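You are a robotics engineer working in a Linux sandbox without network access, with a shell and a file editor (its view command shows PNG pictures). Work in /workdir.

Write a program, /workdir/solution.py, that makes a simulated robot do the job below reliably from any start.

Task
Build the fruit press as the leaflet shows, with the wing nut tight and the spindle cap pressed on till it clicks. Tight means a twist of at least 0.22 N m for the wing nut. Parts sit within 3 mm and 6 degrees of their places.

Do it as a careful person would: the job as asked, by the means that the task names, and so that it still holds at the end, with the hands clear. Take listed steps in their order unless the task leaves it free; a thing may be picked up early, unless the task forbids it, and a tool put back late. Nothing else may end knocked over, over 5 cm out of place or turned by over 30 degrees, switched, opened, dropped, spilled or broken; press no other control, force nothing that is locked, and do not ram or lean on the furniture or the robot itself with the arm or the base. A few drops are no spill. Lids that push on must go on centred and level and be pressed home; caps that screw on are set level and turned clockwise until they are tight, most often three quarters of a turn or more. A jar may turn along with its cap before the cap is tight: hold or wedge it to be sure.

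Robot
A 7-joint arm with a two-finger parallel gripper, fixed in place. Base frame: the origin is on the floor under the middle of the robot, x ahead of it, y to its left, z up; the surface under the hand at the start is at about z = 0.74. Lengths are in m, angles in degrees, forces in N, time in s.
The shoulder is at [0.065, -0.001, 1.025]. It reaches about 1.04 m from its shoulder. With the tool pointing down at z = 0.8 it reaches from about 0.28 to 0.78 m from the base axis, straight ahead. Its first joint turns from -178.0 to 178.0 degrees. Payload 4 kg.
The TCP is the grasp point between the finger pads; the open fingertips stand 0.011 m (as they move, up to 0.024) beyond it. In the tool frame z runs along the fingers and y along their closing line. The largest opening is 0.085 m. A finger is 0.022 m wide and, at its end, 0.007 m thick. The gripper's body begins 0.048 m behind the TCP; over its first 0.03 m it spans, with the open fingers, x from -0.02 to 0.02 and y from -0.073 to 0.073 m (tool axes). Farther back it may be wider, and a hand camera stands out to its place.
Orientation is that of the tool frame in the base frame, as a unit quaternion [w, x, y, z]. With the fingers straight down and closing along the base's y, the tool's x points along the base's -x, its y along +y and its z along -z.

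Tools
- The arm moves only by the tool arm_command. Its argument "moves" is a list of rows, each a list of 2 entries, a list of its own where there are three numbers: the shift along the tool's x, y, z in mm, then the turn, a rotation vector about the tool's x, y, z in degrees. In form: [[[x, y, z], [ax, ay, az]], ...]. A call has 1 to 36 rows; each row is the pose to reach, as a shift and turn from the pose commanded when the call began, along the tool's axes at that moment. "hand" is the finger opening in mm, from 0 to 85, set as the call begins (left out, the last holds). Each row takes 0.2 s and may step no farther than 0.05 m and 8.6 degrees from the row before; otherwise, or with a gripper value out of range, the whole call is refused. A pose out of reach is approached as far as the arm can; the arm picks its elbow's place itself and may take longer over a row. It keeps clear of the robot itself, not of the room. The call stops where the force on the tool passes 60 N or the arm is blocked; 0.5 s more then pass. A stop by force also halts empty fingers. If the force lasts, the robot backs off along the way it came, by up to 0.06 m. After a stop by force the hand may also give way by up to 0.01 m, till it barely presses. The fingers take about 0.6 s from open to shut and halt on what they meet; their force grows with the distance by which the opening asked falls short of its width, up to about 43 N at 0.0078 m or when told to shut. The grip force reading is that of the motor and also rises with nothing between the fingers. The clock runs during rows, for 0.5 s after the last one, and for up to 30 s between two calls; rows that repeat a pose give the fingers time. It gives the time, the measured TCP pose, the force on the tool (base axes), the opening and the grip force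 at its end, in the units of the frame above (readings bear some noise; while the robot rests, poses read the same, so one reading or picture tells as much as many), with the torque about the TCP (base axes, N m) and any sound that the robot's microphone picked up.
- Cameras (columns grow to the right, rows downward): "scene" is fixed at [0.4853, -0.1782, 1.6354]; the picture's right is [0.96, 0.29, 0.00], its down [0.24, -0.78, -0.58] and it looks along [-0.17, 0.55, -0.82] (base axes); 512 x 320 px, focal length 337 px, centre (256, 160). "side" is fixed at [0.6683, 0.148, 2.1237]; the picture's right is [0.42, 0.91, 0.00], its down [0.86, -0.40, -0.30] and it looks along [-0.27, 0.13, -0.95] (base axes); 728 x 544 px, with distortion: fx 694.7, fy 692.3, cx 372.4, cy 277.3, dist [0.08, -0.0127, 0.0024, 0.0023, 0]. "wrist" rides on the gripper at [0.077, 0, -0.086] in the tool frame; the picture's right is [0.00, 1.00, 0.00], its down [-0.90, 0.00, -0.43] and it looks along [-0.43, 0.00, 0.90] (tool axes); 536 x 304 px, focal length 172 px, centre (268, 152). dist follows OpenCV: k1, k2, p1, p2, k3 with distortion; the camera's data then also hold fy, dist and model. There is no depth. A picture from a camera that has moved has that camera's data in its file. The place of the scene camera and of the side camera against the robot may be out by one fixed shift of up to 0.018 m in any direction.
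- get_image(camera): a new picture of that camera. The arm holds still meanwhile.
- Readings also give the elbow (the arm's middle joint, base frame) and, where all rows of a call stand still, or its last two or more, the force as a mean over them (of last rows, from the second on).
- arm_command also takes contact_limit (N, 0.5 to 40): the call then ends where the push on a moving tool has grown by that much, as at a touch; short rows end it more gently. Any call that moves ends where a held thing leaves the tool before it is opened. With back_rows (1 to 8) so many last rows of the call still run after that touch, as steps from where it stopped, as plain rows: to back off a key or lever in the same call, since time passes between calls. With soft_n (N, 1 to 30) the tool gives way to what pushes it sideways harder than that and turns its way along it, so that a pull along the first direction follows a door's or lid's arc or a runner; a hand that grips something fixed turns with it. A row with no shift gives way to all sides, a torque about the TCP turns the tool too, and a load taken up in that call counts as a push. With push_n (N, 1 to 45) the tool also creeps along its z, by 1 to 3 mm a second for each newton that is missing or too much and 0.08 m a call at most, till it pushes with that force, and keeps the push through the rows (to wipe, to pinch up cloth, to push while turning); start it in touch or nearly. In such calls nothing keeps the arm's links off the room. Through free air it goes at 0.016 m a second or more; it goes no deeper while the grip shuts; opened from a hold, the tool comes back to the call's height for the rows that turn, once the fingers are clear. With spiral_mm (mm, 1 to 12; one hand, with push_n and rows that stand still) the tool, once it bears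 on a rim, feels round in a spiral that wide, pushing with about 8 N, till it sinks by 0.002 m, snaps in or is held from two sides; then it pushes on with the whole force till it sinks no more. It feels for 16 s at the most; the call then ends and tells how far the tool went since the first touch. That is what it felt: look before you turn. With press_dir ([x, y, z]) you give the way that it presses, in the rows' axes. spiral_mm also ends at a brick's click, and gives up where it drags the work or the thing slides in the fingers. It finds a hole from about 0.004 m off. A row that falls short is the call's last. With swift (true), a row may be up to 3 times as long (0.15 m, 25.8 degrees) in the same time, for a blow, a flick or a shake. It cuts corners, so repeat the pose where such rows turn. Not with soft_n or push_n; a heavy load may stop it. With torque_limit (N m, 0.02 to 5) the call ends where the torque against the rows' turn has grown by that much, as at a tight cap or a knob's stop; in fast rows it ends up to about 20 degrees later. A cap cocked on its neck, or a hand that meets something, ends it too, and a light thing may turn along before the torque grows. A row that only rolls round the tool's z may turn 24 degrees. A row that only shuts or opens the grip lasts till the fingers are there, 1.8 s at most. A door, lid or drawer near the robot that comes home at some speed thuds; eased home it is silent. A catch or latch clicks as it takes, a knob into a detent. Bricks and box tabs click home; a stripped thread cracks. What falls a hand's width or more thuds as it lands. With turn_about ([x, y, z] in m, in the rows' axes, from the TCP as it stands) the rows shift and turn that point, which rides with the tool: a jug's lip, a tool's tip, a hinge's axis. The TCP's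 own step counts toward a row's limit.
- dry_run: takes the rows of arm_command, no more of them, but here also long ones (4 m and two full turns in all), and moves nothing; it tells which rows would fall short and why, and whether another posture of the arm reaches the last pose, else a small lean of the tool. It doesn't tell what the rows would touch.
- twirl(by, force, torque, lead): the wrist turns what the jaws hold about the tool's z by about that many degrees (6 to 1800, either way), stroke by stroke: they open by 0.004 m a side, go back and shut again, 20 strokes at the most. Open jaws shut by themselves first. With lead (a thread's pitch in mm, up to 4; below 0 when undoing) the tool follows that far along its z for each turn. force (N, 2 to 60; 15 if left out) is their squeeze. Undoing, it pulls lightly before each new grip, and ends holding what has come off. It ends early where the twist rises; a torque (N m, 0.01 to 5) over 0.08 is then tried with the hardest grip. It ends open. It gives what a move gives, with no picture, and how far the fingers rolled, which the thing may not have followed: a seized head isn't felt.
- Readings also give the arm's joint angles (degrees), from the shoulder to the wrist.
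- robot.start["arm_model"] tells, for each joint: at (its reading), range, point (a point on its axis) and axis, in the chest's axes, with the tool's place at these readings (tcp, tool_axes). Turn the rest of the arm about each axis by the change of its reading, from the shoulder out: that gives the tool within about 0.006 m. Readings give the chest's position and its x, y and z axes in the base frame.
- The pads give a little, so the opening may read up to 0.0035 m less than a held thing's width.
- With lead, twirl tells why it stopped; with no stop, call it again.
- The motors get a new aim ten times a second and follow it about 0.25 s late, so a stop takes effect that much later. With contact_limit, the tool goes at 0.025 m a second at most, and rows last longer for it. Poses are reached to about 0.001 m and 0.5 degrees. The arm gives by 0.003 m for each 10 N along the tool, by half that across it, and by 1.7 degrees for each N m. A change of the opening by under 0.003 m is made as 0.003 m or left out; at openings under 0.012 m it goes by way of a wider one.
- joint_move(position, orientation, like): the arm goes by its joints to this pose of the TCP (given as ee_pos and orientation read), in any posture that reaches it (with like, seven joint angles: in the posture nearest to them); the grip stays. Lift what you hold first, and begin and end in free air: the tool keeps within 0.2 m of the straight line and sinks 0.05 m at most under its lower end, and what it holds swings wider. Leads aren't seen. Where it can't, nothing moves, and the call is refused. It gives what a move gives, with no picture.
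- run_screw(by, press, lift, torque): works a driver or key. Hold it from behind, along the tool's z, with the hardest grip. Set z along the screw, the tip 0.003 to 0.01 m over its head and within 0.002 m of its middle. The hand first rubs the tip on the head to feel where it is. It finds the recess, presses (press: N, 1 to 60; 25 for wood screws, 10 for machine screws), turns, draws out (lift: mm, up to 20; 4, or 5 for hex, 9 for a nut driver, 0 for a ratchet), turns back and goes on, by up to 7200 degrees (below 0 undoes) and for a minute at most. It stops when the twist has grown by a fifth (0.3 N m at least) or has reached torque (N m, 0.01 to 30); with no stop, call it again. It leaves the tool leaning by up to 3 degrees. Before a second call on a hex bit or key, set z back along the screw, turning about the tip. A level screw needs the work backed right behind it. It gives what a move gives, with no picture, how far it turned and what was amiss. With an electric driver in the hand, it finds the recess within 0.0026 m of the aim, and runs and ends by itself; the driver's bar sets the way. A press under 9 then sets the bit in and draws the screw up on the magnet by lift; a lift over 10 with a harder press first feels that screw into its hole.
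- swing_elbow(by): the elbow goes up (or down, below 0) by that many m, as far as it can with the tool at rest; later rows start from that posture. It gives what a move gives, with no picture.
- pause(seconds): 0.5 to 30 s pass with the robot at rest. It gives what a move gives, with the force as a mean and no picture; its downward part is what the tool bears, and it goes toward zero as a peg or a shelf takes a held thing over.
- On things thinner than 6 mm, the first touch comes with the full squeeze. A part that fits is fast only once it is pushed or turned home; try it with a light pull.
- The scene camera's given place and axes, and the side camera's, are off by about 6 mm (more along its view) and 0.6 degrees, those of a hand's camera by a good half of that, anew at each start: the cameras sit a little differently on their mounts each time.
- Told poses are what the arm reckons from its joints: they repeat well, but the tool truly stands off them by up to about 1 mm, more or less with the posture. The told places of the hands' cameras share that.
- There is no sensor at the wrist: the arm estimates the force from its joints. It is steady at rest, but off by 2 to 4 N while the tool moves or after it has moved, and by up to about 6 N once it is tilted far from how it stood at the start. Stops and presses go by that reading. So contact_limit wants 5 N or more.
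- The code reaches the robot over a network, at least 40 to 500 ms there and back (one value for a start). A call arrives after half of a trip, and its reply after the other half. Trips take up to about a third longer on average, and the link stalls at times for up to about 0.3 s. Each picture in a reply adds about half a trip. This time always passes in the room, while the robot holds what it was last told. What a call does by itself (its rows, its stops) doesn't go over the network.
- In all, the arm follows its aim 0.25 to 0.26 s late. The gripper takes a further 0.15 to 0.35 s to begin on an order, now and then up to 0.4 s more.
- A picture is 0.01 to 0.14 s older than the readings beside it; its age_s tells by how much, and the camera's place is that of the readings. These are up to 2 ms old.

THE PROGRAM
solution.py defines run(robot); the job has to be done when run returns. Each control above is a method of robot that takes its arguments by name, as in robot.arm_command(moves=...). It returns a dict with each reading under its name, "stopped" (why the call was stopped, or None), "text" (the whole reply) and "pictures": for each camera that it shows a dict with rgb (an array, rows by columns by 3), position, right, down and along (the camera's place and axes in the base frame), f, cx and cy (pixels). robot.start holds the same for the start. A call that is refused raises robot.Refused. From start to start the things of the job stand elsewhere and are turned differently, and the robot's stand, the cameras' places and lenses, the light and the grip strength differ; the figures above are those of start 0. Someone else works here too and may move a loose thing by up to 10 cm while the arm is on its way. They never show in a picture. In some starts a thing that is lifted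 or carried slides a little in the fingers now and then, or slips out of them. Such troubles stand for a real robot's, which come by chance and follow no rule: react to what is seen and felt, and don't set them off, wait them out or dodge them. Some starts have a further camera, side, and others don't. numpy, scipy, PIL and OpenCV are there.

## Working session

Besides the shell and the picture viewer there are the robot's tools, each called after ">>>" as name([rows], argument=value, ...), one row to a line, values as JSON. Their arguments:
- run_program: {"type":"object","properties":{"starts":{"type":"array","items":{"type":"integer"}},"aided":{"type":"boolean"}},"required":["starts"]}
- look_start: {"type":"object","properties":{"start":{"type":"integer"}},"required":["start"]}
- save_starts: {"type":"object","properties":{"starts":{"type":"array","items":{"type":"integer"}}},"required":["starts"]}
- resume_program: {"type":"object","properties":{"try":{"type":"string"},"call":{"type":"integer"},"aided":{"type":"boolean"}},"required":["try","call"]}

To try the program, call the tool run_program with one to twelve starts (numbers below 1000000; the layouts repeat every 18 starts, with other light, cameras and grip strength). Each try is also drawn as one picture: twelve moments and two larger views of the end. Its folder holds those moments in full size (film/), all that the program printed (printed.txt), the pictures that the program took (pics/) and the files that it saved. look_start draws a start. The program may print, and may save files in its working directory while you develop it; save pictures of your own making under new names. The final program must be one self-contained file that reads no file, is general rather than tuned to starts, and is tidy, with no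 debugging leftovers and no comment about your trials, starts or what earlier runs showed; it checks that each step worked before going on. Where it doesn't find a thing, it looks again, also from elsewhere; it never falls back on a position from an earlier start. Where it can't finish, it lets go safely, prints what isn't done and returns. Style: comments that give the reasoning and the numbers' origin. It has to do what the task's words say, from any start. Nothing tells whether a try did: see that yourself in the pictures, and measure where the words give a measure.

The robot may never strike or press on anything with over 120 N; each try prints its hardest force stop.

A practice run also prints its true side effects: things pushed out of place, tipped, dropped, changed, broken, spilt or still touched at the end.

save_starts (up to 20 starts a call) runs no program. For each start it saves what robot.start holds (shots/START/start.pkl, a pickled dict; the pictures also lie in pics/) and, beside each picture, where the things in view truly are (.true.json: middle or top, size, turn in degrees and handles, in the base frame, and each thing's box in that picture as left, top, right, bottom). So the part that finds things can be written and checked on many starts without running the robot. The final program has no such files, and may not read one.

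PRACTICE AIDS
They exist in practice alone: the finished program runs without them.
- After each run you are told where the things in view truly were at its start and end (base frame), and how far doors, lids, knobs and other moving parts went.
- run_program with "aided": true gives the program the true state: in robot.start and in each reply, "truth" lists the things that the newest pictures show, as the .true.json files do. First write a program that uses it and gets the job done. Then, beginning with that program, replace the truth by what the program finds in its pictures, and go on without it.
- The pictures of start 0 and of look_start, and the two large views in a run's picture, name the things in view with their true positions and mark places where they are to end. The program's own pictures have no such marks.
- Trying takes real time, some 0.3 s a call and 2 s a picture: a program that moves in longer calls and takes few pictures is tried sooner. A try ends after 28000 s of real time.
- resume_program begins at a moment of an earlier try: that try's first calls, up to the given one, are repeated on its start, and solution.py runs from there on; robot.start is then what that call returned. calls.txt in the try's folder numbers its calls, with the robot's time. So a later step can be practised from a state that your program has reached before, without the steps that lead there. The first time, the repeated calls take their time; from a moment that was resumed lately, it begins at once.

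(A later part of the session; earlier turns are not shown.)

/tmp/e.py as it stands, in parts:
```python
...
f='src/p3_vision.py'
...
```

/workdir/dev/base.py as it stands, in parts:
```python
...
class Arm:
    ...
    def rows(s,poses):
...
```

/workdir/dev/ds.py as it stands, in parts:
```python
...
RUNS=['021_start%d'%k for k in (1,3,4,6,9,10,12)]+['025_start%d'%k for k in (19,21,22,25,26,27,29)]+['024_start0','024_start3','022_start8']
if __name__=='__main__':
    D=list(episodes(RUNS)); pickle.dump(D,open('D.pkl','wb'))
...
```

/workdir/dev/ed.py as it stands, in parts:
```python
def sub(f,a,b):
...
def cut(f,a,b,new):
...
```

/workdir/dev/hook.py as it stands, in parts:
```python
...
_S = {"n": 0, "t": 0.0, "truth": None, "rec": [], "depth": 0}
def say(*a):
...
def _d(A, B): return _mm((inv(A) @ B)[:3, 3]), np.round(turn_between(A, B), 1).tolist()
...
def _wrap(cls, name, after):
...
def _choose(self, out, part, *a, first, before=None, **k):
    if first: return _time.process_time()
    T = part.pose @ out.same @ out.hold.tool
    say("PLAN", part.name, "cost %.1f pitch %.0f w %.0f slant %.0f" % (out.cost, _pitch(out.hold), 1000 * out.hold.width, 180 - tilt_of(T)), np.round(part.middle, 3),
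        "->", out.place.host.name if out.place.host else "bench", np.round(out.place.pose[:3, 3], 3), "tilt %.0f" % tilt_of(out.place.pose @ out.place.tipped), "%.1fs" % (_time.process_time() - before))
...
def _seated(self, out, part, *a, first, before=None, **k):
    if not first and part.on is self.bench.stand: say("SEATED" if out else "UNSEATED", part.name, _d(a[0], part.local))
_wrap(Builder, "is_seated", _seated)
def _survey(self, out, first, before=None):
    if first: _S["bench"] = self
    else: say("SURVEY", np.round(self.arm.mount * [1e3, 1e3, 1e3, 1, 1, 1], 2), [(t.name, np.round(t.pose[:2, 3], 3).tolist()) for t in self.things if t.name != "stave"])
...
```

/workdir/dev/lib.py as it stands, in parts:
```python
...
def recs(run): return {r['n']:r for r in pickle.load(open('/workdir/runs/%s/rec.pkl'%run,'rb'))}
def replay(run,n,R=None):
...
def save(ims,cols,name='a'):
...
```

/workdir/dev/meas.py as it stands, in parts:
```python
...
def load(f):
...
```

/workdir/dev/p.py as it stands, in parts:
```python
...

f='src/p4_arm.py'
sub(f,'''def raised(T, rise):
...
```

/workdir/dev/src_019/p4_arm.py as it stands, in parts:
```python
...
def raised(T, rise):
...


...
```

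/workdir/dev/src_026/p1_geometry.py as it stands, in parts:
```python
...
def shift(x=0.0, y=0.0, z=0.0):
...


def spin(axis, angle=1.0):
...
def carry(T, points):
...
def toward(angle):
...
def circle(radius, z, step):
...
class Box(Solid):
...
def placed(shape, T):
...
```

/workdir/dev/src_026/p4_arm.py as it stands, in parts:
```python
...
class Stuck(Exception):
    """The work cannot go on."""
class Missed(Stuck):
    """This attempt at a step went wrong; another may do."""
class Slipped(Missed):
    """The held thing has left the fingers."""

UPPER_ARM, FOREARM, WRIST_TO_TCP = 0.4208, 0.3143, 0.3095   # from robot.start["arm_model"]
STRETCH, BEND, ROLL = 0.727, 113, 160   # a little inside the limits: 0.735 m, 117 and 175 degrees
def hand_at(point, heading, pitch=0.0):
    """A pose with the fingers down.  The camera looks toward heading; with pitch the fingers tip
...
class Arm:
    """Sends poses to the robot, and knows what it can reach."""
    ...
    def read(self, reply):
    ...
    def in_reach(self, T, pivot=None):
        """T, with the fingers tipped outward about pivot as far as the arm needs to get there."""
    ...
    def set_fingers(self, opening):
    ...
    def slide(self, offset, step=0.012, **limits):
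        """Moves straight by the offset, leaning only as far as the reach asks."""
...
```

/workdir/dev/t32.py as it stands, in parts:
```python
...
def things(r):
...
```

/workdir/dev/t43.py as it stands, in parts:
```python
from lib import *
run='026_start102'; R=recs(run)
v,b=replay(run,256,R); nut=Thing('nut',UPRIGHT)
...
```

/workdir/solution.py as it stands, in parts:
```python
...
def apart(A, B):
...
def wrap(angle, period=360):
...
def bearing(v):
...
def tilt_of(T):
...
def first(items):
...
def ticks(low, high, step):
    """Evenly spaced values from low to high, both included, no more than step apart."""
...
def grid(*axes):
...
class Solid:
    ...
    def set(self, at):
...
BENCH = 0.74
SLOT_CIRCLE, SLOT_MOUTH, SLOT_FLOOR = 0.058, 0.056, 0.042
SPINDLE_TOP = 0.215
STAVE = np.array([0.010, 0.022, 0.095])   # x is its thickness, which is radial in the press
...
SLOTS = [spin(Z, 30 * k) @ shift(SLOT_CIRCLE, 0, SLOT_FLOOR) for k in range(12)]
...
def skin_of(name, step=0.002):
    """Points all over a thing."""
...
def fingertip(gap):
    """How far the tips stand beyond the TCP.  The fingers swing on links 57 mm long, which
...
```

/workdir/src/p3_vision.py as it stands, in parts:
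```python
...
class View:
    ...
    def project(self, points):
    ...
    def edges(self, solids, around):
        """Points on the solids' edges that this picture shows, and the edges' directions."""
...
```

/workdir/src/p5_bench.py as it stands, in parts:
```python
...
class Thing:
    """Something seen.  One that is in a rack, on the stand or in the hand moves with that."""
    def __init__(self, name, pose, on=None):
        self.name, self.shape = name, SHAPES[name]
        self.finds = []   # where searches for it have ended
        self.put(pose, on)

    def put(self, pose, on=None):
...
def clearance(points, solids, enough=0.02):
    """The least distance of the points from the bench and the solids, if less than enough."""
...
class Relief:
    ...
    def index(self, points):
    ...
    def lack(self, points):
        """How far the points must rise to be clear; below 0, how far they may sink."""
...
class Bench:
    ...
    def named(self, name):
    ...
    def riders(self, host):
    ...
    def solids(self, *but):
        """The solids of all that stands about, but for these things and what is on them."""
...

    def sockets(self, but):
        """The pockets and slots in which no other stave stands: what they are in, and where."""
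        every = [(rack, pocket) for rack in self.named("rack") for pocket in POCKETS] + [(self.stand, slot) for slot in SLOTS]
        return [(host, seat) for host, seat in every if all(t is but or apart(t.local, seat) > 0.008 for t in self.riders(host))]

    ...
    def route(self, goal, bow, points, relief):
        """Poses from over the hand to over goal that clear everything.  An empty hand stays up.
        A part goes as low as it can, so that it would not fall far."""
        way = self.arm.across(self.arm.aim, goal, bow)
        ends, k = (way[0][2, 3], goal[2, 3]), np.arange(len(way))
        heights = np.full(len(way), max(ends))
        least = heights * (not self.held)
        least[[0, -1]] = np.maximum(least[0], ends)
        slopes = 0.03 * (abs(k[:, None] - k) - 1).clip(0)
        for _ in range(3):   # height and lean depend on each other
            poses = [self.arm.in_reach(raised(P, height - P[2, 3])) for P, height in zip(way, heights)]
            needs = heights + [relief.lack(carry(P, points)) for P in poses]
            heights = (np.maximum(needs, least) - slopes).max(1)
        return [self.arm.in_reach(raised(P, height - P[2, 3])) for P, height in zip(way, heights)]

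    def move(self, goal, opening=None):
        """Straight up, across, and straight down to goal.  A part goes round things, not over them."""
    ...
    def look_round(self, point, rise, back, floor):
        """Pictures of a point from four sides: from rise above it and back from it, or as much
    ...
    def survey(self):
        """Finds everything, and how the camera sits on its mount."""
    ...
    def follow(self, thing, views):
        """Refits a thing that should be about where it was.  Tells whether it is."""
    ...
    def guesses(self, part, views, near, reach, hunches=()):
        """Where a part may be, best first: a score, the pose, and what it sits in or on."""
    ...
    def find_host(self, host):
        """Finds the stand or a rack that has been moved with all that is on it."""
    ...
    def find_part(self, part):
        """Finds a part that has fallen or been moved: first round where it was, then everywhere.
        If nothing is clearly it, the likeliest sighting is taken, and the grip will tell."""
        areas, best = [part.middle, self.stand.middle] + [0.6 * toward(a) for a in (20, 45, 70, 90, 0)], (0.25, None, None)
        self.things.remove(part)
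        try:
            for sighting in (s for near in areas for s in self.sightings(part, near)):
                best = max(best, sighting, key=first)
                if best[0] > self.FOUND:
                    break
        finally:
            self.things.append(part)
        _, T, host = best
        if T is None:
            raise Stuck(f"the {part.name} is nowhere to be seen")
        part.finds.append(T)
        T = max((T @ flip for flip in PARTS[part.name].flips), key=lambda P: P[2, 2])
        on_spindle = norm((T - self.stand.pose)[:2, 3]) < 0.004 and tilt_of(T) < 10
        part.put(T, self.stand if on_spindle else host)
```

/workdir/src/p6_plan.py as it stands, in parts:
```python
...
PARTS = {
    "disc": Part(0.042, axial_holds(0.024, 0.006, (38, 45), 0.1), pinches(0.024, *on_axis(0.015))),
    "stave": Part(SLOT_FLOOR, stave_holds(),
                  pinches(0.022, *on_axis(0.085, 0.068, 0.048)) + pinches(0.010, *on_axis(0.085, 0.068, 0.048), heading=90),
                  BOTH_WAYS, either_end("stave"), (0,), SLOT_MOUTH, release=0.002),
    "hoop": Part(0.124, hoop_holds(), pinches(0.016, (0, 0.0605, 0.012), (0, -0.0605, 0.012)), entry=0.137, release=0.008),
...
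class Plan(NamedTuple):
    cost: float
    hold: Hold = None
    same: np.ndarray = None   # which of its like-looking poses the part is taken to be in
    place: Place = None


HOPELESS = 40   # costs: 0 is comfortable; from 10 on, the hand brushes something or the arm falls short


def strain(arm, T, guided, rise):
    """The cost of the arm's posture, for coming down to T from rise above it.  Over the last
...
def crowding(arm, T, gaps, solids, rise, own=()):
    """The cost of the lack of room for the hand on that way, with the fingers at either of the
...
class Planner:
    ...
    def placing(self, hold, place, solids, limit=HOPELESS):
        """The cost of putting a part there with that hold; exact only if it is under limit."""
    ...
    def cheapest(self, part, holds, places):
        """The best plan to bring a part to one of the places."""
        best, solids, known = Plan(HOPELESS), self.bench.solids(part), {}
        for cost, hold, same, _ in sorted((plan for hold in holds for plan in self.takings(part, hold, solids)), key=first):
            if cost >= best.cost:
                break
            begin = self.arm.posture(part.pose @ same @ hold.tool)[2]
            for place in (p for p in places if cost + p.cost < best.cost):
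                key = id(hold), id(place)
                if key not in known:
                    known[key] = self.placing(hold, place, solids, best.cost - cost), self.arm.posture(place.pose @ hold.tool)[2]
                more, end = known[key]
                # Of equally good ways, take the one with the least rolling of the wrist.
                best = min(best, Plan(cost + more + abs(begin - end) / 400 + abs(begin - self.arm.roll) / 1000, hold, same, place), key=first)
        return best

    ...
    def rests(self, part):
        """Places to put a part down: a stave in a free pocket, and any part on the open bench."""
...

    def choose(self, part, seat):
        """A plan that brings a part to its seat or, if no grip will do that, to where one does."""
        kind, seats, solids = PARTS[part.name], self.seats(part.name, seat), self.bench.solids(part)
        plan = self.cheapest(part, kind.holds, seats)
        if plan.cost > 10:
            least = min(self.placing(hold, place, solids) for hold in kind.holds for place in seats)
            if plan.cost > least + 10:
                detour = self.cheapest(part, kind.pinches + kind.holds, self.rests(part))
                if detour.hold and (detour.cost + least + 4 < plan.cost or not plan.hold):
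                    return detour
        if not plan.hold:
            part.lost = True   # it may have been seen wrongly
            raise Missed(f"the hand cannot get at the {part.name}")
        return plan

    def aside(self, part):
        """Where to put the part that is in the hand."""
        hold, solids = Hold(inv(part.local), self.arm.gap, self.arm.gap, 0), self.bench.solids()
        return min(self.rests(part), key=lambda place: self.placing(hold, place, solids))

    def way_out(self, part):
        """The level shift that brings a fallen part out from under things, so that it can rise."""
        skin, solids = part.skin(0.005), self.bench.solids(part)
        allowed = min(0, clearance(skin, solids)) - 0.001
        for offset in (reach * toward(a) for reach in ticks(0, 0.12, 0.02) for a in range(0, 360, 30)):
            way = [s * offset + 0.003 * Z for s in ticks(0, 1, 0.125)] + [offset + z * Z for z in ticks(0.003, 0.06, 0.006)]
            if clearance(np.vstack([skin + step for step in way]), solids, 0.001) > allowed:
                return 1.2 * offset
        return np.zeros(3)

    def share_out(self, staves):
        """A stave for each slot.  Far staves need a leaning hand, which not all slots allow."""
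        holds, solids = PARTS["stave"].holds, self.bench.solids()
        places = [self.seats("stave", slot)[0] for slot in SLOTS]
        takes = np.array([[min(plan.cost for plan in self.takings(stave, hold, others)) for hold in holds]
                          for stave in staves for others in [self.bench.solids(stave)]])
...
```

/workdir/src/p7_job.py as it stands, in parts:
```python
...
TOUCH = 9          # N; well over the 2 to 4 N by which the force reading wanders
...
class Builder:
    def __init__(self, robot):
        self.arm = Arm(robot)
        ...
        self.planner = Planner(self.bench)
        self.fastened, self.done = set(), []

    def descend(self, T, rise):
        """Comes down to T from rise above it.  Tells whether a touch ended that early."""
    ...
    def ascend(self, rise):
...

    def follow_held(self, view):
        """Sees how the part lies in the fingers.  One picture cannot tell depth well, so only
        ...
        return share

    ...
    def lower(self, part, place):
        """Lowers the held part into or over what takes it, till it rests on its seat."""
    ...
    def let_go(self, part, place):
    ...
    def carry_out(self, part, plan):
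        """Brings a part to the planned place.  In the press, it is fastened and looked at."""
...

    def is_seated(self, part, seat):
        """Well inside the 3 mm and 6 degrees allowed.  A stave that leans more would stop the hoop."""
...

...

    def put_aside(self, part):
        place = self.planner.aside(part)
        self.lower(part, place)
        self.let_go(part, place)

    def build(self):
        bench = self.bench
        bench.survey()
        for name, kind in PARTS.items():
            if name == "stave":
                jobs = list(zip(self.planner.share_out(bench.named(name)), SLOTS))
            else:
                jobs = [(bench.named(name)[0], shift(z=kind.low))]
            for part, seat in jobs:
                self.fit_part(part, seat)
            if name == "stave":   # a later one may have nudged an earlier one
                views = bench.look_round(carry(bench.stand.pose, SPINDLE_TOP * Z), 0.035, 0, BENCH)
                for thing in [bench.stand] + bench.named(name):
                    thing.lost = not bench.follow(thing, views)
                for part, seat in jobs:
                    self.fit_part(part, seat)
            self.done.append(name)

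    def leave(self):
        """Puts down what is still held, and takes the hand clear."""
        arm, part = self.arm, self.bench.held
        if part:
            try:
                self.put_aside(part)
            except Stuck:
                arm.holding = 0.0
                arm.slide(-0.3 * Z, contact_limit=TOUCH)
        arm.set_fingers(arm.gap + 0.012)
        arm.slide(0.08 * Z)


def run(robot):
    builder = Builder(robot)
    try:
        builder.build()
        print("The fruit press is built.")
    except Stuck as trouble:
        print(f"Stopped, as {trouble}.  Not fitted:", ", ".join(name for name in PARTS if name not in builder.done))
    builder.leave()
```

```bash
cd /workdir/dev; cat > t44.py <<'E'
from lib import *
run='026_start102'; R=recs(run); ims=[]
feet=[Box((0.018,0.018,0.03),spin(Z,a)@shift(0.078,0,0.015),'red') for a in (90,210,330)]
for n in (247,253,232,239):
    v,b=replay(run,n,R); c=carry(b.stand.pose,0.08*toward(210)+0.01*Z); uv=v.project(c).astype(int)
    x0,y0=np.clip(uv-30,0,(476,244)); k=6; im=cv2.resize((255*(v.rgb[y0:y0+60,x0:x0+60,::-1]/255.)**0.6).astype(np.uint8),None,fx=k,fy=k,interpolation=cv2.INTER_CUBIC)
    P=v.edges(placed(feet,b.stand.pose),b.solids())[0]
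    for u,w in (v.project(P)-[x0,y0]+.5)*k-.5: cv2.circle(im,(int(round(u)),int(round(w))),1,(0,255,0),-1)
    ims.append(im)
save(ims,4)
E
python3 t44.py
```

```text
(no output)
```

View /workdir/v/a.png

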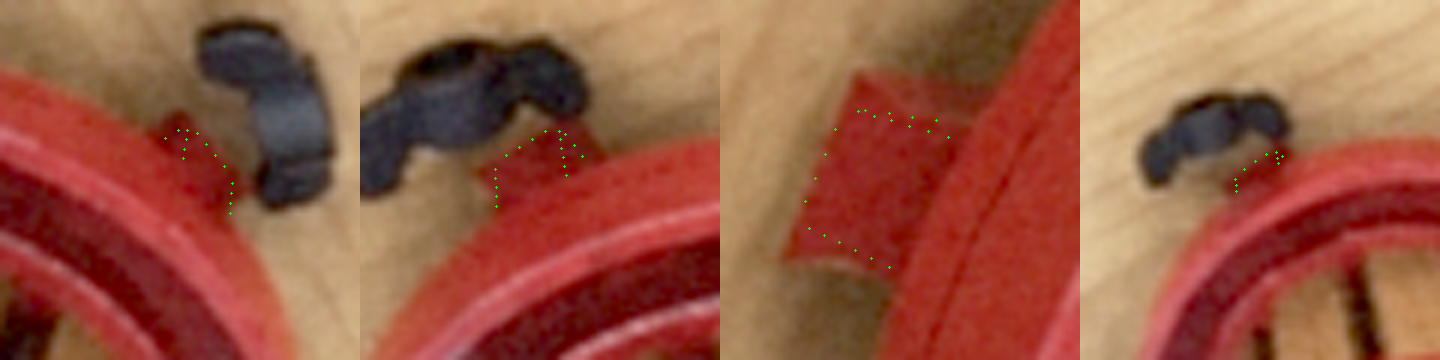

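```bash
cd /workdir/dev; head -3 ../runs/026_start100/calls.txt | cut -c1-200; for s in 100 101 102 103 104 105 106 107 108 109 110 111; do echo -n "$s:$(grep 'SEATED block' ../runs/026_start$s/log.txt | head -1 | awk '{print $1}') "; done; echo; sed -n 236,239p ../runs/026_start100/calls.txt | cut -c1-150; python3 -c "
import pickle;s=pickle.load(open('/workdir/shots/0/start.pkl','rb'));print(s.keys())"; ls ../runs/026_start100
```

```text
1 4.1 s arm_command
2 4.1 s get_image
3 6.2 s arm_command
100:237 101:221 102:218 103:220 104:244 105:224 106:241 107:211 108:208 109:221 110:208 111:212 
236 484.6 s arm_command
237 484.7 s get_image
238 490.3 s arm_command
239 490.4 s get_image
dict_keys(['stopped', 'text', 't', 'ee_pos', 'orientation', 'ft_force', 'ft_torque', 'finger_gap', 'grasp_force', 'joint angles', 'elbow', 'chest position', 'chest axes', 'pictures', 'arm_model'])
calls.txt
film
film.png
log.txt
pics
printed.txt
rec.pkl
solution.py
```

```bash
cd /workdir/dev; python3 - <<'E'
from ed import *
p4,p5,p6,p7='src/p4_arm.py','src/p5_bench.py','src/p6_plan.py','src/p7_job.py'
sub(p4,'''UPPER_ARM, FOREARM''','''class Buried(Missed):
    """A part has fallen into the basket, where the hand cannot get at it."""


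UPPER_ARM, FOREARM''')
sub(p5,'''        A part goes as low as it can, so that it would not fall far."""
''','''        A part goes as low as it can, so that it would not fall far.  It does not climb beside
        the stand, though, where it would be hard to pick up."""
''')
sub(p5,'''        for _ in range(3):   # height and lean depend on each other
            poses = [self.arm.in_reach(raised(P, height - P[2, 3])) for P, height in zip(way, heights)]
            needs = heights + [relief.lack(carry(P, points)) for P in poses]
            heights = (np.maximum(needs, least) - slopes).max(1)
''','''        beside = [bool(self.held) and norm((P - self.stand.pose)[:2, 3]) < 0.15 for P in way]
        for _ in range(3):   # height and lean depend on each other
            poses = [self.arm.in_reach(raised(P, height - P[2, 3])) for P, height in zip(way, heights)]
            needs = np.maximum(heights + [relief.lack(carry(P, points)) for P in poses], least)
            needs[beside] = needs[beside].max(initial=0)
            heights = (needs - slopes).max(1)
''')
sub(p5,'''        if T is None:
            raise Stuck(f"the {part.name} is nowhere to be seen")
''','''        if T is None:
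            covered = any(t.name == "plate" for t in self.riders(self.stand))   # then little of the basket's inside shows
            raise (Buried if covered else Stuck)(f"the {part.name} is nowhere to be seen")
''')
sub(p5,'''    def sockets(self, but):''','''    def in_basket(self, part):
        x, y, z = carry(inv(self.stand.pose), part.middle)
        return part.on is None and np.hypot(x, y) < SLOT_CIRCLE and 0.04 < z < SLOT_FLOOR + STAVE[2]

    def sockets(self, but):''')
sub(p6,'''    place: Place = None


HOPELESS = 40   # costs: 0 is comfortable; from 10 on, the hand brushes something or the arm falls short
''','''    place: Place = None
    taking: float = np.inf    # the grip's share of the cost


AWKWARD, HOPELESS = 10, 40   # costs: 0 is comfortable; at 10 the hand brushes something or the arm falls short
''')
sub(p6,'''        for cost, hold, same, _ in sorted(''','''        for cost, hold, same, *_ in sorted(''')
sub(p6,'''                best = min(best, Plan(cost + more + abs(begin - end) / 400 + abs(begin - self.arm.roll) / 1000, hold, same, place), key=first)
''','''                rolling = abs(begin - end) / 400 + abs(begin - self.arm.roll) / 1000
                best = min(best, Plan(cost + more + rolling, hold, same, place, cost), key=first)
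''')
cut(p6,'''    def choose(self, part, seat):''','''    def aside(self, part):''','''    def choose(self, part, seat):
        """A plan that brings a part to its seat or, if no grip will do that, to where one does.
        With no seat, it is only put down somewhere."""
        kind, solids = PARTS[part.name], self.bench.solids(part)
        if seat is None:
            return self.cheapest(part, kind.holds + ([] if part.on else kind.pinches), self.rests(part))
        seats = self.seats(part.name, seat)
        plan = self.cheapest(part, kind.holds, seats)
        if plan.cost > AWKWARD:
            least = min(self.placing(hold, place, solids) for hold in kind.holds for place in seats)
            if plan.cost > least + AWKWARD:
                detour = self.cheapest(part, kind.pinches + kind.holds, self.rests(part))
                if detour.cost + least + 4 < plan.cost or not plan.hold:
                    return detour
        return plan

''')
cut(p6,'''    def way_out(self, part):''','''    def share_out(''','''    def passes(self, part, shifts):
        """Whether a part can be shifted like that without coming against anything."""
        skin, solids = part.skin(0.005), self.bench.solids(part)
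        return clearance(np.vstack([skin + s for s in shifts]), solids, 0.001) > min(0, clearance(skin, solids)) - 0.001

    def way_out(self, part):
        """The level shift that brings a fallen part out from under things, so that it can rise."""
        for offset in (reach * toward(a) for reach in ticks(0, 0.12, 0.02) for a in range(0, 360, 30)):
            if self.passes(part, [s * offset + 0.003 * Z for s in ticks(0, 1, 0.125)] + [offset + z * Z for z in ticks(0.003, 0.06, 0.006)]):
                return 1.2 * offset
        return np.zeros(3)

    def dragging(self, part):
        """How to draw a part out into the open with the shut fingertips on its top: the cost, the
        hand's pose at the touch, and the level shift."""
        skin, solids, relief = part.skin(0.002), self.bench.solids(part), self.bench.relief(part)
        offsets = [0.07 * toward(a) for a in range(0, 360, 15) if self.passes(part, np.outer(ticks(0, 0.07, 0.007), toward(a)))]
        if not offsets or skin[:, 2].min() > BENCH + 0.005:
            return HOPELESS, None, None
        offset = max(offsets, key=lambda o: relief.room[relief.index(part.middle + o)])
        top = skin[skin[:, 2] > skin[:, 2].max() - 0.003]
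        ways = []
        for cost, aim in enumerate([part.middle, top[(top @ offset).argmax()]]):
            point = top[norm(top - aim, axis=1).argmin()]
            for heading, pitch in grid(range(0, 360, 20), (0, 15, -15, 30, -30, 45, -45)):
                T = hand_at(point, heading, pitch) @ shift(-0.009 * np.sign(pitch), 0, -fingertip(0))   # a tipped finger touches with its corner
                costs = [strain(self.arm, P, 0, 0.04) + crowding(self.arm, P, (0,), solids, 0.04) for P in (T, shift(*offset) @ T)]
                ways.append((cost + max(costs) + 0.02 * abs(pitch), T, offset))
        return min(ways, key=first)

''')
sub(p7,'''        self.fastened, self.done = set(), []
''','''        self.jobs, self.fastened = [], set()   # the parts whose turn has come, with their seats
''')
sub(p7,'''    def follow_held(self, view):''','''    def drag(self, part, T, offset):
        """Presses the shut fingertips on a part and draws it along the bench."""
        arm = self.arm
        self.bench.move(raised(T, 0.04))
        arm.set_fingers(0)
        self.descend(raised(T, -0.006), 0.046)
        arm.slide(offset - 0.001 * Z, contact_limit=2 * TOUCH)
        self.ascend(0.04)
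        part.put(shift(*offset) @ part.pose)
        part.lost = True

    def follow_held(self, view):''')
cut(p7,'''    def is_seated(self, part, seat):''','''    def leave(self):''','''    def put_aside(self, part):
        place = self.planner.aside(part)
        self.lower(part, place)
        self.let_go(part, place)

    # Deciding what is next

    def is_seated(self, part, seat):
        """Well inside the 3 mm and 6 degrees allowed.  A stave that leans more would stop the hoop."""
        if part.lost or part.on is not self.bench.stand or PARTS[part.name].driven and part not in self.fastened:
            return False
        askew = abs(wrap(bearing(part.local[:3, 0]), 180)) if part.name == "block" else 0
        return apart(part.local, seat) < 0.0025 and tilt_of(part.local) < 2.3 and askew < 3

    def advance(self, part, seat):
        """Carries a part toward its seat or, if it lies where it is hard to grip, makes room first."""
        plan = self.planner.choose(part, seat)
        if plan.taking > 1.5 * AWKWARD and self.bench.in_basket(part):
            raise Buried(f"the hand cannot get at the {part.name}")
        if plan.taking > AWKWARD and part.on is None:
            cost, T, offset = self.planner.dragging(part)
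            if cost < min(plan.taking, 2 * AWKWARD) and not part.dragged:
                return self.drag(part, T, offset)
        if not plan.hold:
            part.lost = True   # it may have been seen wrongly
            raise Missed(f"the hand cannot get at the {part.name}")
        self.carry_out(part, plan)

    def uncover(self, part):
        """Takes the topmost part, or the nearest stave, off the press again, to get at a fallen one.
        The plate brings up what lies on it."""
        fitted = [other for other, seat in self.jobs if self.is_seated(other, seat)]
        if not fitted or fitted[-1].name in ("disc", "hoop", "nut"):
            raise Stuck(f"the {part.name} cannot be got out of the basket")
        top = fitted[-1]
        if top.name == "stave":
            top = min(fitted[1:], key=lambda stave: norm(stave.middle - part.middle))
        self.bring(top, None)
        if top.name == "plate":
            part.put(top.pose)
            part.lost = True

    def bring(self, part, seat):
        """Does whatever is next, as things stand, till a part is seen in its seat or, with no seat,
        is out of the press."""
        arm, bench, trouble = self.arm, self.bench, f"the {part.name} does not stay in its place"
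        while part.attempts < 30 and len(part.finds) < 9:
            part.attempts += 1
            try:
                hosts = [t for t in bench.things if t.lost and t.name not in PARTS]
                if hosts:
                    bench.find_host(hosts[0])
                elif part is bench.held:
                    self.put_aside(part)
                elif part.lost:
                    bench.find_part(part)
                elif norm((part.middle - bench.stand.middle)[:2]) > 0.11 if seat is None else self.is_seated(part, seat):
                    return
                else:
                    self.advance(part, seat)
            except Buried as why:
                trouble, seat = why, None   # what is taken off has to go back first
                self.uncover(part)
            except Missed as why:
                trouble = why
                if isinstance(why, Slipped):
                    part.put(part.pose)
                    part.lost = True
                if not bench.held:
                    arm.set_fingers(arm.gap + 0.006)
        raise Stuck(trouble)

    def undone(self):
        return [job for job in self.jobs if not self.is_seated(*job)]

    def catch_up(self):
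        while self.undone():
            self.bring(*self.undone()[0])

    def build(self):
        bench = self.bench
        bench.survey()
        for name, kind in PARTS.items():
            if name == "stave":
                self.jobs += zip(self.planner.share_out(bench.named(name)), SLOTS)
            else:
                self.jobs.append((bench.named(name)[0], shift(z=kind.low)))
            self.catch_up()
            if name == "stave":   # a later one may have nudged an earlier one
                views = bench.look_round(carry(bench.stand.pose, SPINDLE_TOP * Z), 0.035, 0, BENCH)
                for thing in [bench.stand] + bench.named(name):
                    thing.lost = not bench.follow(thing, views)
                self.catch_up()

''')
sub(p7,'''        print(f"Stopped, as {trouble}.  Not fitted:", ", ".join(name for name in PARTS if name not in builder.done))
''','''        done = {part.name for part, _ in builder.jobs} - {part.name for part, _ in builder.undone()}
        print(f"Stopped, as {trouble}.  Not fitted:", ", ".join(name for name in PARTS if name not in done))
''')
sub(p7,' and not part.dragged:',':')
sub(p5,'''        self.finds = []   # where searches for it have ended
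''','''        self.attempts, self.finds = 0, []   # how much it has been worked on, and where searches for it ended
''')
# hook
sub('dev/hook.py','''    T = part.pose @ out.same @ out.hold.tool
''','''    if not out.hold: return say("PLAN", part.name, "none")
    T = part.pose @ out.same @ out.hold.tool
''')
sub('dev/hook.py','''"cost %.1f pitch %.0f w %.0f slant %.0f" % (out.cost, ''','''"cost %.1f/%.1f pitch %.0f w %.0f slant %.0f" % (out.cost, out.taking, ''')
sub('dev/hook.py','''    if not first and part.on is self.bench.stand: say("SEATED" if out else "UNSEATED", part.name, _d(a[0], part.local))
''','''    if not first and part.on is self.bench.stand and _S.get(id(part)) is not part.local:
        _S[id(part)] = part.local; say("SEATED" if out else "UNSEATED", part.name, _d(a[0], part.local))
''')
sub('dev/hook.py','''def _survey(''','''def _dragging(self, out, part, first, before=None):
    if first: return _time.process_time()
    say("DRAGPLAN", part.name, round(out[0], 1), "" if out[1] is None else (round(180 - tilt_of(out[1])), out[1][:3, 3], out[2]), "%.1fs" % (_time.process_time() - before))
_wrap(Planner, "dragging", _dragging)
_wrap(Builder, "drag", lambda self, out, part, *a, first, before=None: first and say("DRAG", part.name))
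_wrap(Builder, "uncover", lambda self, out, part, *a, first, before=None: first and say("UNCOVER", part.name))
def _survey(''')
E
cat > mkresume.py <<'E'
# builds dev/resume.py: states of earlier tries at given calls, and a loop of forced drops
import pickle,base64,sys,glob,re,numpy as np
S=[]
for run in sorted(glob.glob('/workdir/runs/026_start*')):
    k=int(run.split('start')[-1]); st=pickle.load(open('/workdir/shots/%d/start.pkl'%(k%18),'rb'))
    R={r['n']:r for r in pickle.load(open(run+'/rec.pkl','rb'))}; L=open(run+'/log.txt').read().split('\n'); out=[]
    seated=[l.split() for l in L if ' SEATED ' in l]
    for key,w in (('disc',seated[0]),('stave4',seated[4]),('stave8',seated[8]),('staves',seated[13]),('block',next(w for w in seated if w[3]=='block'))):
        r=R[int(w[0])]; S.append(dict(tool=r['tool'],things=r['things'],mount=r['mount'],model=st['arm_model'],chest=st['chest position'],key=key,first=next(x for x in R.values() if len(x['things'])>20)['things'])); out.append('%s:%s'%(key,w[0]))
    print(k,*out)
open('/workdir/dev/states.py','w').write('\n_STATES = _pickle.loads(__import__("base64").b64decode("%s"))\n'%base64.b64encode(pickle.dumps(S)).decode())
E
python3 mkresume.py
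cat > resume.py <<'E'


# ---- practice: resume from an earlier state and let parts fall again and again
import random as _random
_D = {"left": 0, "res": []}
def _drop_in(arm, part, r):
    old = arm.send
    def send(rows, opening=None, **k):
        del arm.send
        lo = _D.get("from", 0.0)
        n = r.randrange(max(1, int(lo * len(rows))), max(2, int(lo * len(rows)) + 1, len(rows) - 1))
        old(rows[:n]); old((rows + rows[-1:] * 3)[n:n + 2], arm.gap + 0.012); say("DROP", part.name, np.round(part.middle, 3), "row", n, len(rows))
        raise Slipped("dropped")
    arm.send = send
class _Over(Exception): pass
_lower0 = Builder.lower
def _lower_drop(self, part, place):
    if place.host is self.bench.stand and part is _D["part"]:
        if _D["n0"]: say("RESULT ok", part.name, _S["n"] - _D["n0"]); _D["res"].append(part.name + "+"); _D["n0"] = 0
        if _D["left"] > 0:
            _D["left"] -= 1; _D["n0"] = _S["n"]; part.attempts, part.finds = 0, []
            _drop_in(self.arm, part, _D["r"])
    return _lower0(self, part, place)
Builder.lower = _lower_drop
_look3 = Arm.look
def _look4(self):
    if _S["n"] > _CAP: raise _Over
    return _look3(self)
Arm.look = _look4
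def _resumed(robot):
    s = min(_STATES, key=lambda s: norm(s["tool"][:3, 3] - robot.start["ee_pos"]))
    robot.start = dict(robot.start); robot.start.setdefault("arm_model", s["model"]); robot.start.setdefault("chest position", s["chest"])
    B = Builder(robot); b = _S["bench"] = B.bench; B.arm.mount = s["mount"]; _D["r"] = _random.Random(_SEED + int(s["tool"][0, 3] * 1e6))
    b.things = [Thing(t[0], t[1]) for t in s["things"]]
    for t, x in zip(b.things, s["things"]):
        if x[2] is not None: t.put(x[1], b.things[x[2]])
    b.stand = b.named("stand")[0]; b.ground = np.vstack([carry(t[1], skin_of(t[0], 0.02)) for t in s["first"]])
    try:
        for name, kind in PARTS.items():
            if name == "stave":
                on = [next((t for t in b.named(name) if t.on is b.stand and apart(t.local, slot) < 0.005), None) for slot in SLOTS]
                free = [t for t in b.named(name) if t not in on]
                jobs = [(t or free.pop(int(np.argmin([apart(f.pose, b.stand.pose) for f in free]))), slot) for t, slot in zip(on, SLOTS)]
            else: jobs = [(b.named(name)[0], shift(z=kind.low))]
            for part, seat in jobs:
                B.jobs.append((part, seat))
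                if part.on is b.stand: part.local = seat @ spin(Z, bearing(part.local[:3, 0]) * (name != "stave"))
                if B.is_seated(part, seat): continue
                if name not in _DROPS: return
                _D.update(part=part, left=_DROPS[name], n0=0)
                try: B.catch_up()
                except Stuck as e:
                    say("RESULT FAILED", name, _S["n"] - _D["n0"], e); _D["res"].append(name + "-"); B.leave(); b.knocks = 0; B.jobs.pop()
                    if part.lost: b.things.remove(part)
                    if name not in ("stave", "collar"): return
    except _Over: say("RESULT CAPPED")
    finally: print(*_D["res"])
def _run(robot): _resumed(robot)
E
cat > cfg.py <<'E'

_DROPS, _SEED, _CAP = {"collar": 3, "nut": 3, "cap": 2}, 1, 600
E
cd ..; ./mk.sh dev/hook.py dev/states.py dev/cfg.py dev/resume.py; ls -la solution.py
```

```text
100 disc:31 stave4:75 stave8:122 staves:179 block:237
101 disc:31 stave4:75 stave8:130 staves:182 block:221
102 disc:31 stave4:81 stave8:127 staves:181 block:218
103 disc:31 stave4:78 stave8:128 staves:183 block:220
104 disc:31 stave4:83 stave8:127 staves:188 block:244
105 disc:31 stave4:75 stave8:122 staves:187 block:224
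106 disc:31 stave4:82 stave8:129 staves:181 block:241
107 disc:34 stave4:78 stave8:122 staves:174 block:211
108 disc:31 stave4:75 stave8:119 staves:171 block:208
109 disc:31 stave4:81 stave8:125 staves:184 block:221
110 disc:31 stave4:75 stave8:119 staves:171 block:208
111 disc:31 stave4:75 stave8:119 staves:175 block:212
2164 solution.py
-rw-r--r-- 1 agent agent 433343 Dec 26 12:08 solution.py
```

>>> resume_program(try="026_start102", call=218, aided=true)

```text
start 102: the program ran to its end; ended at 2300 s after 602 calls; force stops 0; side effects: none; picture: runs/027_start102/film.png
truly, at the start (base frame, m): press stand middle [0.326, 0.555, 0.847], turned 27.0 degrees; drain disc middle [0.146, 0.433, 0.752], turned -54.0 degrees; pressing plate middle [0.593, 0.205, 0.782], turned 137.0 degrees; basket hoop middle [0.056, 0.746, 0.748], turned -64.0 degrees; pressing block middle [0.58, 0.45, 0.75], turned -6.0 degrees; thrust collar middle [-0.002, 0.48, 0.745], turned -25.0 degrees; oak stave middle [0.201, 0.682, 0.793], turned -45.0 degrees; oak stave middle [0.49, 0.336, 0.793], turned -58.0 degrees; oak stave middle [0.108, 0.589, 0.793], turned -45.0 degrees; oak stave middle [0.378, 0.267, 0.793], turned -58.0 degrees; oak stave middle [0.528, 0.359, 0.793], turned -58.0 degrees; oak stave middle [0.139, 0.62, 0.793], turned -45.0 degrees; oak stave middle [0.415, 0.29, 0.793], turned -58.0 degrees; oak stave middle [0.046, 0.527, 0.793], turned -45.0 degrees; oak stave middle [0.17, 0.651, 0.793], turned -45.0 degrees; oak stave middle [0.453, 0.313, 0.793], turned -58.0 degrees
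truly, at the end (base frame, m): press stand middle [0.326, 0.555, 0.847], turned 27.0 degrees; drain disc middle [0.32, 0.568, 0.794], turned -73.0 degrees; pressing plate middle [0.32, 0.567, 0.848], turned 163.0 degrees; basket hoop middle [0.319, 0.567, 0.873], turned -83.0 degrees; pressing block middle [0.172, 0.449, 0.75], turned -21.0 degrees; thrust collar middle [0.262, 0.471, 0.755], turned 36.0 degrees; oak stave middle [0.352, 0.615, 0.829], turned -34.0 degrees; oak stave middle [0.379, 0.563, 0.829], turned -94.0 degrees; oak stave middle [0.272, 0.599, 0.829], turned -123.0 degrees; oak stave middle [0.317, 0.509, 0.829], turned -3.0 degrees; oak stave middle [0.372, 0.592, 0.829], turned -63.0 degrees; oak stave middle [0.294, 0.619, 0.829], turned 27.0 degrees; oak stave middle [0.346, 0.516, 0.83], turned -154.0 degrees; oak stave middle [0.267, 0.541, 0.83], turned -64.0 degrees; oak stave middle [0.324, 0.625, 0.829], turned -3.0 degrees; oak stave middle [0.369, 0.535, 0.829], turned -123.0 degrees
collar+ collar+
t 2300
```

```bash
cd /workdir/dev; cat > sh.sh <<'E'
#!/bin/bash
# sh.sh run [pattern] [from] [to]: very compact log
awk -v a=${3:-0} -v b=${4:-99999} '$1>=a && $1<=b' /workdir/runs/$1/log.txt | grep -E "${2:-DROP|PLAN|TROUBLE|FOUND|WAYOUT|UNSEATED|RESULT|DRAG|UNCOVER|Error|File}" | grep -v "Slipped dropped" | sed -E "s/^ *([0-9]+) +[0-9.]+/\1/; s/ d0\.[0-9]+ j6.*j3 -?[0-9]+//; s/\{'contact_limit': ([0-9.]+)\}/CL\1/; s/, / /g; s/None/-/g; s/\b0\././g; s/ +/ /g; s/array//g; s/FIND //; s/(guesses[^(]*\([^)]*\)).*/\1/" | cut -c1-${W:-150}
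E
chmod +x sh.sh; ./sh.sh 027_start102
```

```text
0 PLAN collar cost 1.5/1.1 pitch 0 w 32 slant 0 [-.001 .479 .745] -> stand [.321 .566 .911] tilt 0 .7s
7 DROP collar [.275 .545 .978] row 10 17
24 collar FOUND [.1617 .5839 .745 ] 0 (- ([.161 .584 .745] -20.0 0 [.74 .75]))
24 PLAN collar cost 2.1/1.5 pitch 0 w 32 slant 0 [.162 .584 .745] -> stand [.321 .567 .911] tilt 0 1.0s
29 RESULT ok collar 24
30 TROUBLE Slipped a part has slipped
47 collar FOUND [.2327 .477 .745 ] 0 (- ([.232 .477 .745] -6.0 180 [.74 .75]))
47 PLAN collar cost 2.0/1.6 pitch 10 w 32 slant 10 [.233 .477 .745] -> stand [.321 .567 .911] tilt 0 1.4s
52 RESULT ok collar 23
54 DROP collar [.321 .567 .977] row 8 13
207 collar FOUND [.3216 .5669 .9156] 0 ('stand' ([.262 .471 .755] 36.0 90 [.734 .776]))
207 PLAN nut cost 1.1/1.0 pitch 0 w 24 slant 0 [.267 .381 .753] -> stand [.321 .567 .931] tilt 0 .1s
214 DROP nut [.309 .53 .987] row 8 14
359 nut FOUND [.3058 .5417 .8487] 45 (- -)
359 PLAN nut none
359 TROUBLE Buried the hand cannot get at the nut
359 UNCOVER nut
359 PLAN collar cost 3.9/2.2 pitch 0 w 32 slant 0 [.321 .567 .916] -> bench [.172 .448 .74 ] tilt 0 1.2s
361 TROUBLE Missed the collar is not where it should be
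498 collar FOUND [.4268 .2928 .7777] 90 (- ([.262 .471 .755] 36.0 90 [.734 .776]))
498 PLAN nut none
498 TROUBLE Buried the hand cannot get at the nut
498 UNCOVER nut
498 PLAN block cost 4.8/2.0 pitch 0 w 32 slant 0 [.32 .566 .901] -> bench [.172 .448 .74 ] tilt 0 .9s
504 TROUBLE Missed the block could not be gripped
505 PLAN block cost 4.8/1.9 pitch -10 w 32 slant 10 [.322 .567 .903] -> bench [.172 .448 .74 ] tilt 0 1.0s
515 PLAN nut cost 7.5/4.2 pitch 50 w 7 slant 9 [.306 .542 .849] -> bench [.302 .373 .74 ] tilt 0 5.2s
517 TROUBLE Missed the nut is not where it should be
602 RESULT CAPPED
```

```bash
cd /workdir/dev; ./sh.sh 027_start102 "guesses|follow nut|follow collar" 54 360 | cut -c1-110; ./sh.sh 027_start102 . 499 520 | cut -c1-170; cat > t42.py <<'E'
from lib import *
def crops(run,ns,p,w=50,k=3.5):
    R=recs(run); ims=[]
    for n in ns:
        v,b=replay(run,n,R); uv=v.project(np.array(p)).astype(int)
        x0,y0=np.clip(uv-w,0,(536-2*w,304-2*w)); ims.append(cv2.resize((255*(v.rgb[y0:y0+2*w,x0:x0+2*w,::-1]/255.)**0.7).astype(np.uint8),(350,350),interpolation=cv2.INTER_CUBIC))
    return ims
if __name__=='__main__':
    ims=[]
    for a in sys.argv[2:]:
        ns,p,w=a.split(':'); ims+=crops(sys.argv[1],eval(ns),eval(p),int(w))
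    save(ims,4)
E
```

```text
63 follow nut True share (.7 .71) ([.2 .3 .0] [.0 .0 -.1]) [.2669 .3811 .7534] 
63 guesses .24 [57 59 61 63] [.321 .567 .74 ] [(.22 [.109 .574 .776] 88 -)
71 guesses .09 [65 67 69 71] [.109 .574 .776] [(.24 [.116 .611 .765] 6 -)
79 guesses .09 [73 75 77 79] [.321 .567 .917] [(.3 [.322 .567 .917] 0 'stand')
87 follow nut True share (.74 .73) ([.3 -.1 .0] [.0 .0 -.0]) [.2667 .3813 .7534] 
87 guesses .24 [81 83 85 87] [.328 .554 .74 ] [(.36 [.535 .382 .774] 90 -)
95 guesses .09 [89 91 93 95] [.535 .382 .774] [(.24 [.537 .366 .775] 113 -)
103 guesses .09 [97 99 101 103] [.516 .334 .767] [(.21 [.513 .348 .778] 114 -)
111 guesses .24 [105 107 109 111] [.564 .205 .74 ] [(.21 [.441 .291 .766] 13 -)
119 guesses .09 [113 115 117 119] [.441 .291 .766] [(.22 [.466 .335 .766] 0 -)
127 follow nut True share (.73 .7) ([-.6 .1 .0] [.0 .0 .3]) [.2672 .381 .7534] 
127 guesses .24 [121 123 125 127] [.424 .424 .74 ] [(.27 [.395 .3 .774] 97 -)
135 guesses .09 [129 131 133 135] [.395 .3 .774] [(.21 [.427 .3 .775] 107 -)
143 guesses .09 [137 139 141 143] [.321 .566 .916] [(.25 [.321 .566 .917] 0 'stand')
151 follow nut True share (.72 .73) ([.8 -.1 .0] [.0 .0 .0]) [.2666 .3814 .7534] 
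151 guesses .24 [145 147 149 151] [.205 .564 .74 ] [(.26 [.147 .644 .767] 0 -)
159 guesses .09 [153 155 157 159] [.147 .644 .767] [(.25 [.147 .644 .764] 3 -)
167 guesses .09 [161 163 165 167] [.321 .567 .915] [(.31 [.322 .567 .916] 0 'stand')
175 guesses .24 [169 171 173 175] [. .6 .74] [(.32 [.162 .622 .775] 110 -)
183 guesses .09 [177 179 181 183] [.162 .622 .775] [(.17 [.18 .673 .765] 8 -)
191 guesses .09 [185 187 189 191] [.045 .56 .772] [(.27 [.054 .55 .766] 3 -)
199 guesses .24 [193 195 197 199] [.6 . .74] [(.38 [.373 .227 .773] 49 -)
207 guesses .09 [201 203 205 207] [.373 .227 .773] [(.22 [.392 .271 .777] 102 -)
209 follow nut True share (.62 .66) ([-.1 .6 .0] [.0 .0 -.3]) [.2664 .3808 .7534] 
223 guesses .24 [217 219 221 223] [.309 .53 .74 ] [(.32 [.281 .571 .835] 61 -)
231 guesses .09 [225 227 229 231] [.281 .571 .835] [(.29 [.298 .589 .85] 66 -)
239 guesses .09 [233 235 237 239] [.321 .566 .935] [(.37 [.304 .545 .847] 118 -)
247 guesses .24 [241 243 245 247] [.327 .554 .74 ] [(.31 [.281 .564 .833] 0 -)
255 guesses .09 [249 251 253 255] [.281 .564 .833] [(.31 [.303 .536 .869] 63 -)
263 guesses .09 [257 259 261 263] [.32 .567 .934] [(.33 [.301 .542 .842] 56 -)
271 guesses .24 [265 267 269 271] [.564 .205 .74 ] [(.39 [.803 -.01 .757] 41 -)
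279 guesses .09 [273 275 277 279] [ .803 -.01 .757] [(.15 [.787 -.048 .752] 90 -)
287 guesses .24 [281 283 285 287] [.424 .424 .74 ] [(.3 [.306 .533 .847] 120 -)
295 guesses .09 [289 291 293 295] [.306 .533 .847] [(.25 [.28 .571 .844] 140 -)
303 guesses .09 [297 299 301 303] [.186 .215 .753] [(.04 [.157 .183 .753] 0 -)
311 guesses .24 [305 307 309 311] [.205 .564 .74 ] [(.33 [.296 .541 .838] 132 -)
319 guesses .09 [313 315 317 319] [.296 .541 .838] [(.26 [.284 .569 .843] 149 -)
327 guesses .09 [321 323 325 327] [.321 .566 .933] [(.39 [.306 .542 .849] 45 -)
335 guesses .24 [329 331 333 335] [. .6 .74] [(.33 [-.208 .843 .775] 115 -)
343 guesses .09 [337 339 341 343] [-.208 .843 .775] [(.04 [-.239 .881 .753] 0 -)
351 guesses .24 [345 347 349 351] [.6 . .74] [(.25 [.841 -.007 .766] 81 -)
359 guesses .09 [353 355 357 359] [ .841 -.007 .766] [(.09 [.735 -.107 .753] 0 -)
499 send 15 .046 [.3195 .5675 .9529] err [-.7 1.0 .4] .3 F [-.1 .9 -.7] Tz -.03 gap .0464 
500 follow stand True share .49 ([-.3 -.1 -.0] [.0 .0 -.0]) [.32 .5662 .8474] ([.326 .555 .847] 27.0 0 [.74 .955])
500 follow block True share .69 ([1.7 .0 1.7] [.0 -.1 148.4]) [.3215 .567 .9026] ([.321 .568 .901] -6.0 0 [.891 .911])
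501 send 27 - CL9 [.3202 .5668 .9537] err [-1.3 -.2 34.8] 83.5 F [.8 .3 -2.6] Tz -.05 gap .0464 ['out of reach approached as far as the arm can: row 9
502 send 1 0 [.3206 .5668 .954] err [.4 .0 .3] .1 F [2.0 .6 -2.4] Tz -.04 gap .0115 
503 send 1 .046 [.3206 .5668 .954] err [.4 .0 .3] .1 F [.8 .3 -2.5] Tz -.03 gap .0461 
504 send 3 - [.3195 .5654 .9679] err [-.5 -1.4 -21.1] .2 F [2.0 -.2 -2.3] Tz -.01 gap .0461 ['out of reach approached as far as the arm can: row 2 (ro
504 TROUBLE Missed the block could not be gripped
505 send 1 .0521 [.3194 .5657 .9682] err [-.1 .3 .3] .1 F [1.2 -.3 -2.5] Tz -.04 gap .0518 
505 PLAN block cost 4.8/1.9 pitch -10 w 32 slant 10 [.322 .567 .903] -> bench [.172 .448 .74 ] tilt 0 1.0s
506 send 17 .046 [.3225 .5674 .9552] err [-.6 .5 -.5] .5 F [.3 1.2 -1.1] Tz .07 gap .0461 
507 follow stand True share .53 ([-.2 .3 .0] [-.0 -.0 .0]) [.3198 .5664 .8474] ([.326 .555 .847] 27.0 0 [.74 .955])
507 follow block True share .34 ([-.6 -.1 -1.7] [.0 .0 -.6]) [.3218 .5672 .9009] ([.321 .568 .901] -6.0 0 [.891 .911])
508 send 9 - CL9 [.3241 .5668 .9189] err [.7 -.3 .1] .4 F [1.1 .7 -.6] Tz .14 gap .0461 
509 send 1 0 [.3241 .5669 .9196] err [.7 -.2 .8] .4 F [1.3 1.0 -.1] Tz .17 gap .032 
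510 send 2 - [.3236 .5672 .9433] err [.2 .1 .5] .4 F [.7 1.1 -2.4] Tz -.02 gap .032 
511 send 15 - [.1732 .4464 .7803] err [-1.0 -.9 1.6] .6 F [1.3 .8 -1.7] Tz .12 gap .032 
512 held block .8 ([.3 .4 -.9] [-.0 .4 .1]) [.1714 .4475 .7608] .9 ([.171 .448 .762] -21.0 0 [.752 .772])
513 send 3 - CL9 [.1745 .4476 .7686] err [.5 .6 2.1] .4 F [.5 .0 3.0] Tz .07 gap .032 
513 lowered block short -.9
514 send 1 .044 [.1744 .4475 .7687] err [.4 .5 2.2] .4 F [.7 .7 -1.1] Tz .1 gap .0443 
515 send 2 - [.1746 .4475 .7861] err [.6 .4 -.4] .4 F [3.0 .2 -4.5] Tz -.12 gap .0443 
515 PLAN nut cost 7.5/4.2 pitch 50 w 7 slant 9 [.306 .542 .849] -> bench [.302 .373 .74 ] tilt 0 5.2s
516 send 18 .019 [.2943 .5449 .9224] err [.2 -.3 .5] .3 F [.0 1.9 -2.5] Tz .01 gap .0191 
517 follow nut False share (.33 .24) ([.0 -.0 .0] [.0 .0 .0]) [.3058 .5417 .8487] 
517 TROUBLE Missed the nut is not where it should be
518 send 1 .025099999999999997 [.2942 .5449 .9223] err [.1 -.3 .4] .3 F [.0 1.9 -2.5] Tz .01 gap .0252 
518 nut ... [.3058 .5417 .8487] 45 
519 send 3 - [.2939 .5456 1.001] err [-.2 .4 1.0] .3 F [-1.2 -.1 -.2] Tz -.02 gap .0252 
520 send 3 .085 [.2498 .5208 1.0002] err [.2 .2 .2] .4 F [.5 .6 -1.1] Tz -.02 gap .0853 
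```

```bash
cd /workdir/dev; python3 t42.py 027_start102 "(57,59,61,63):(0.262,0.471,0.755):25" "(321,323,325,327):(0.31,0.55,0.85):50"
```

```text
(no output)
```

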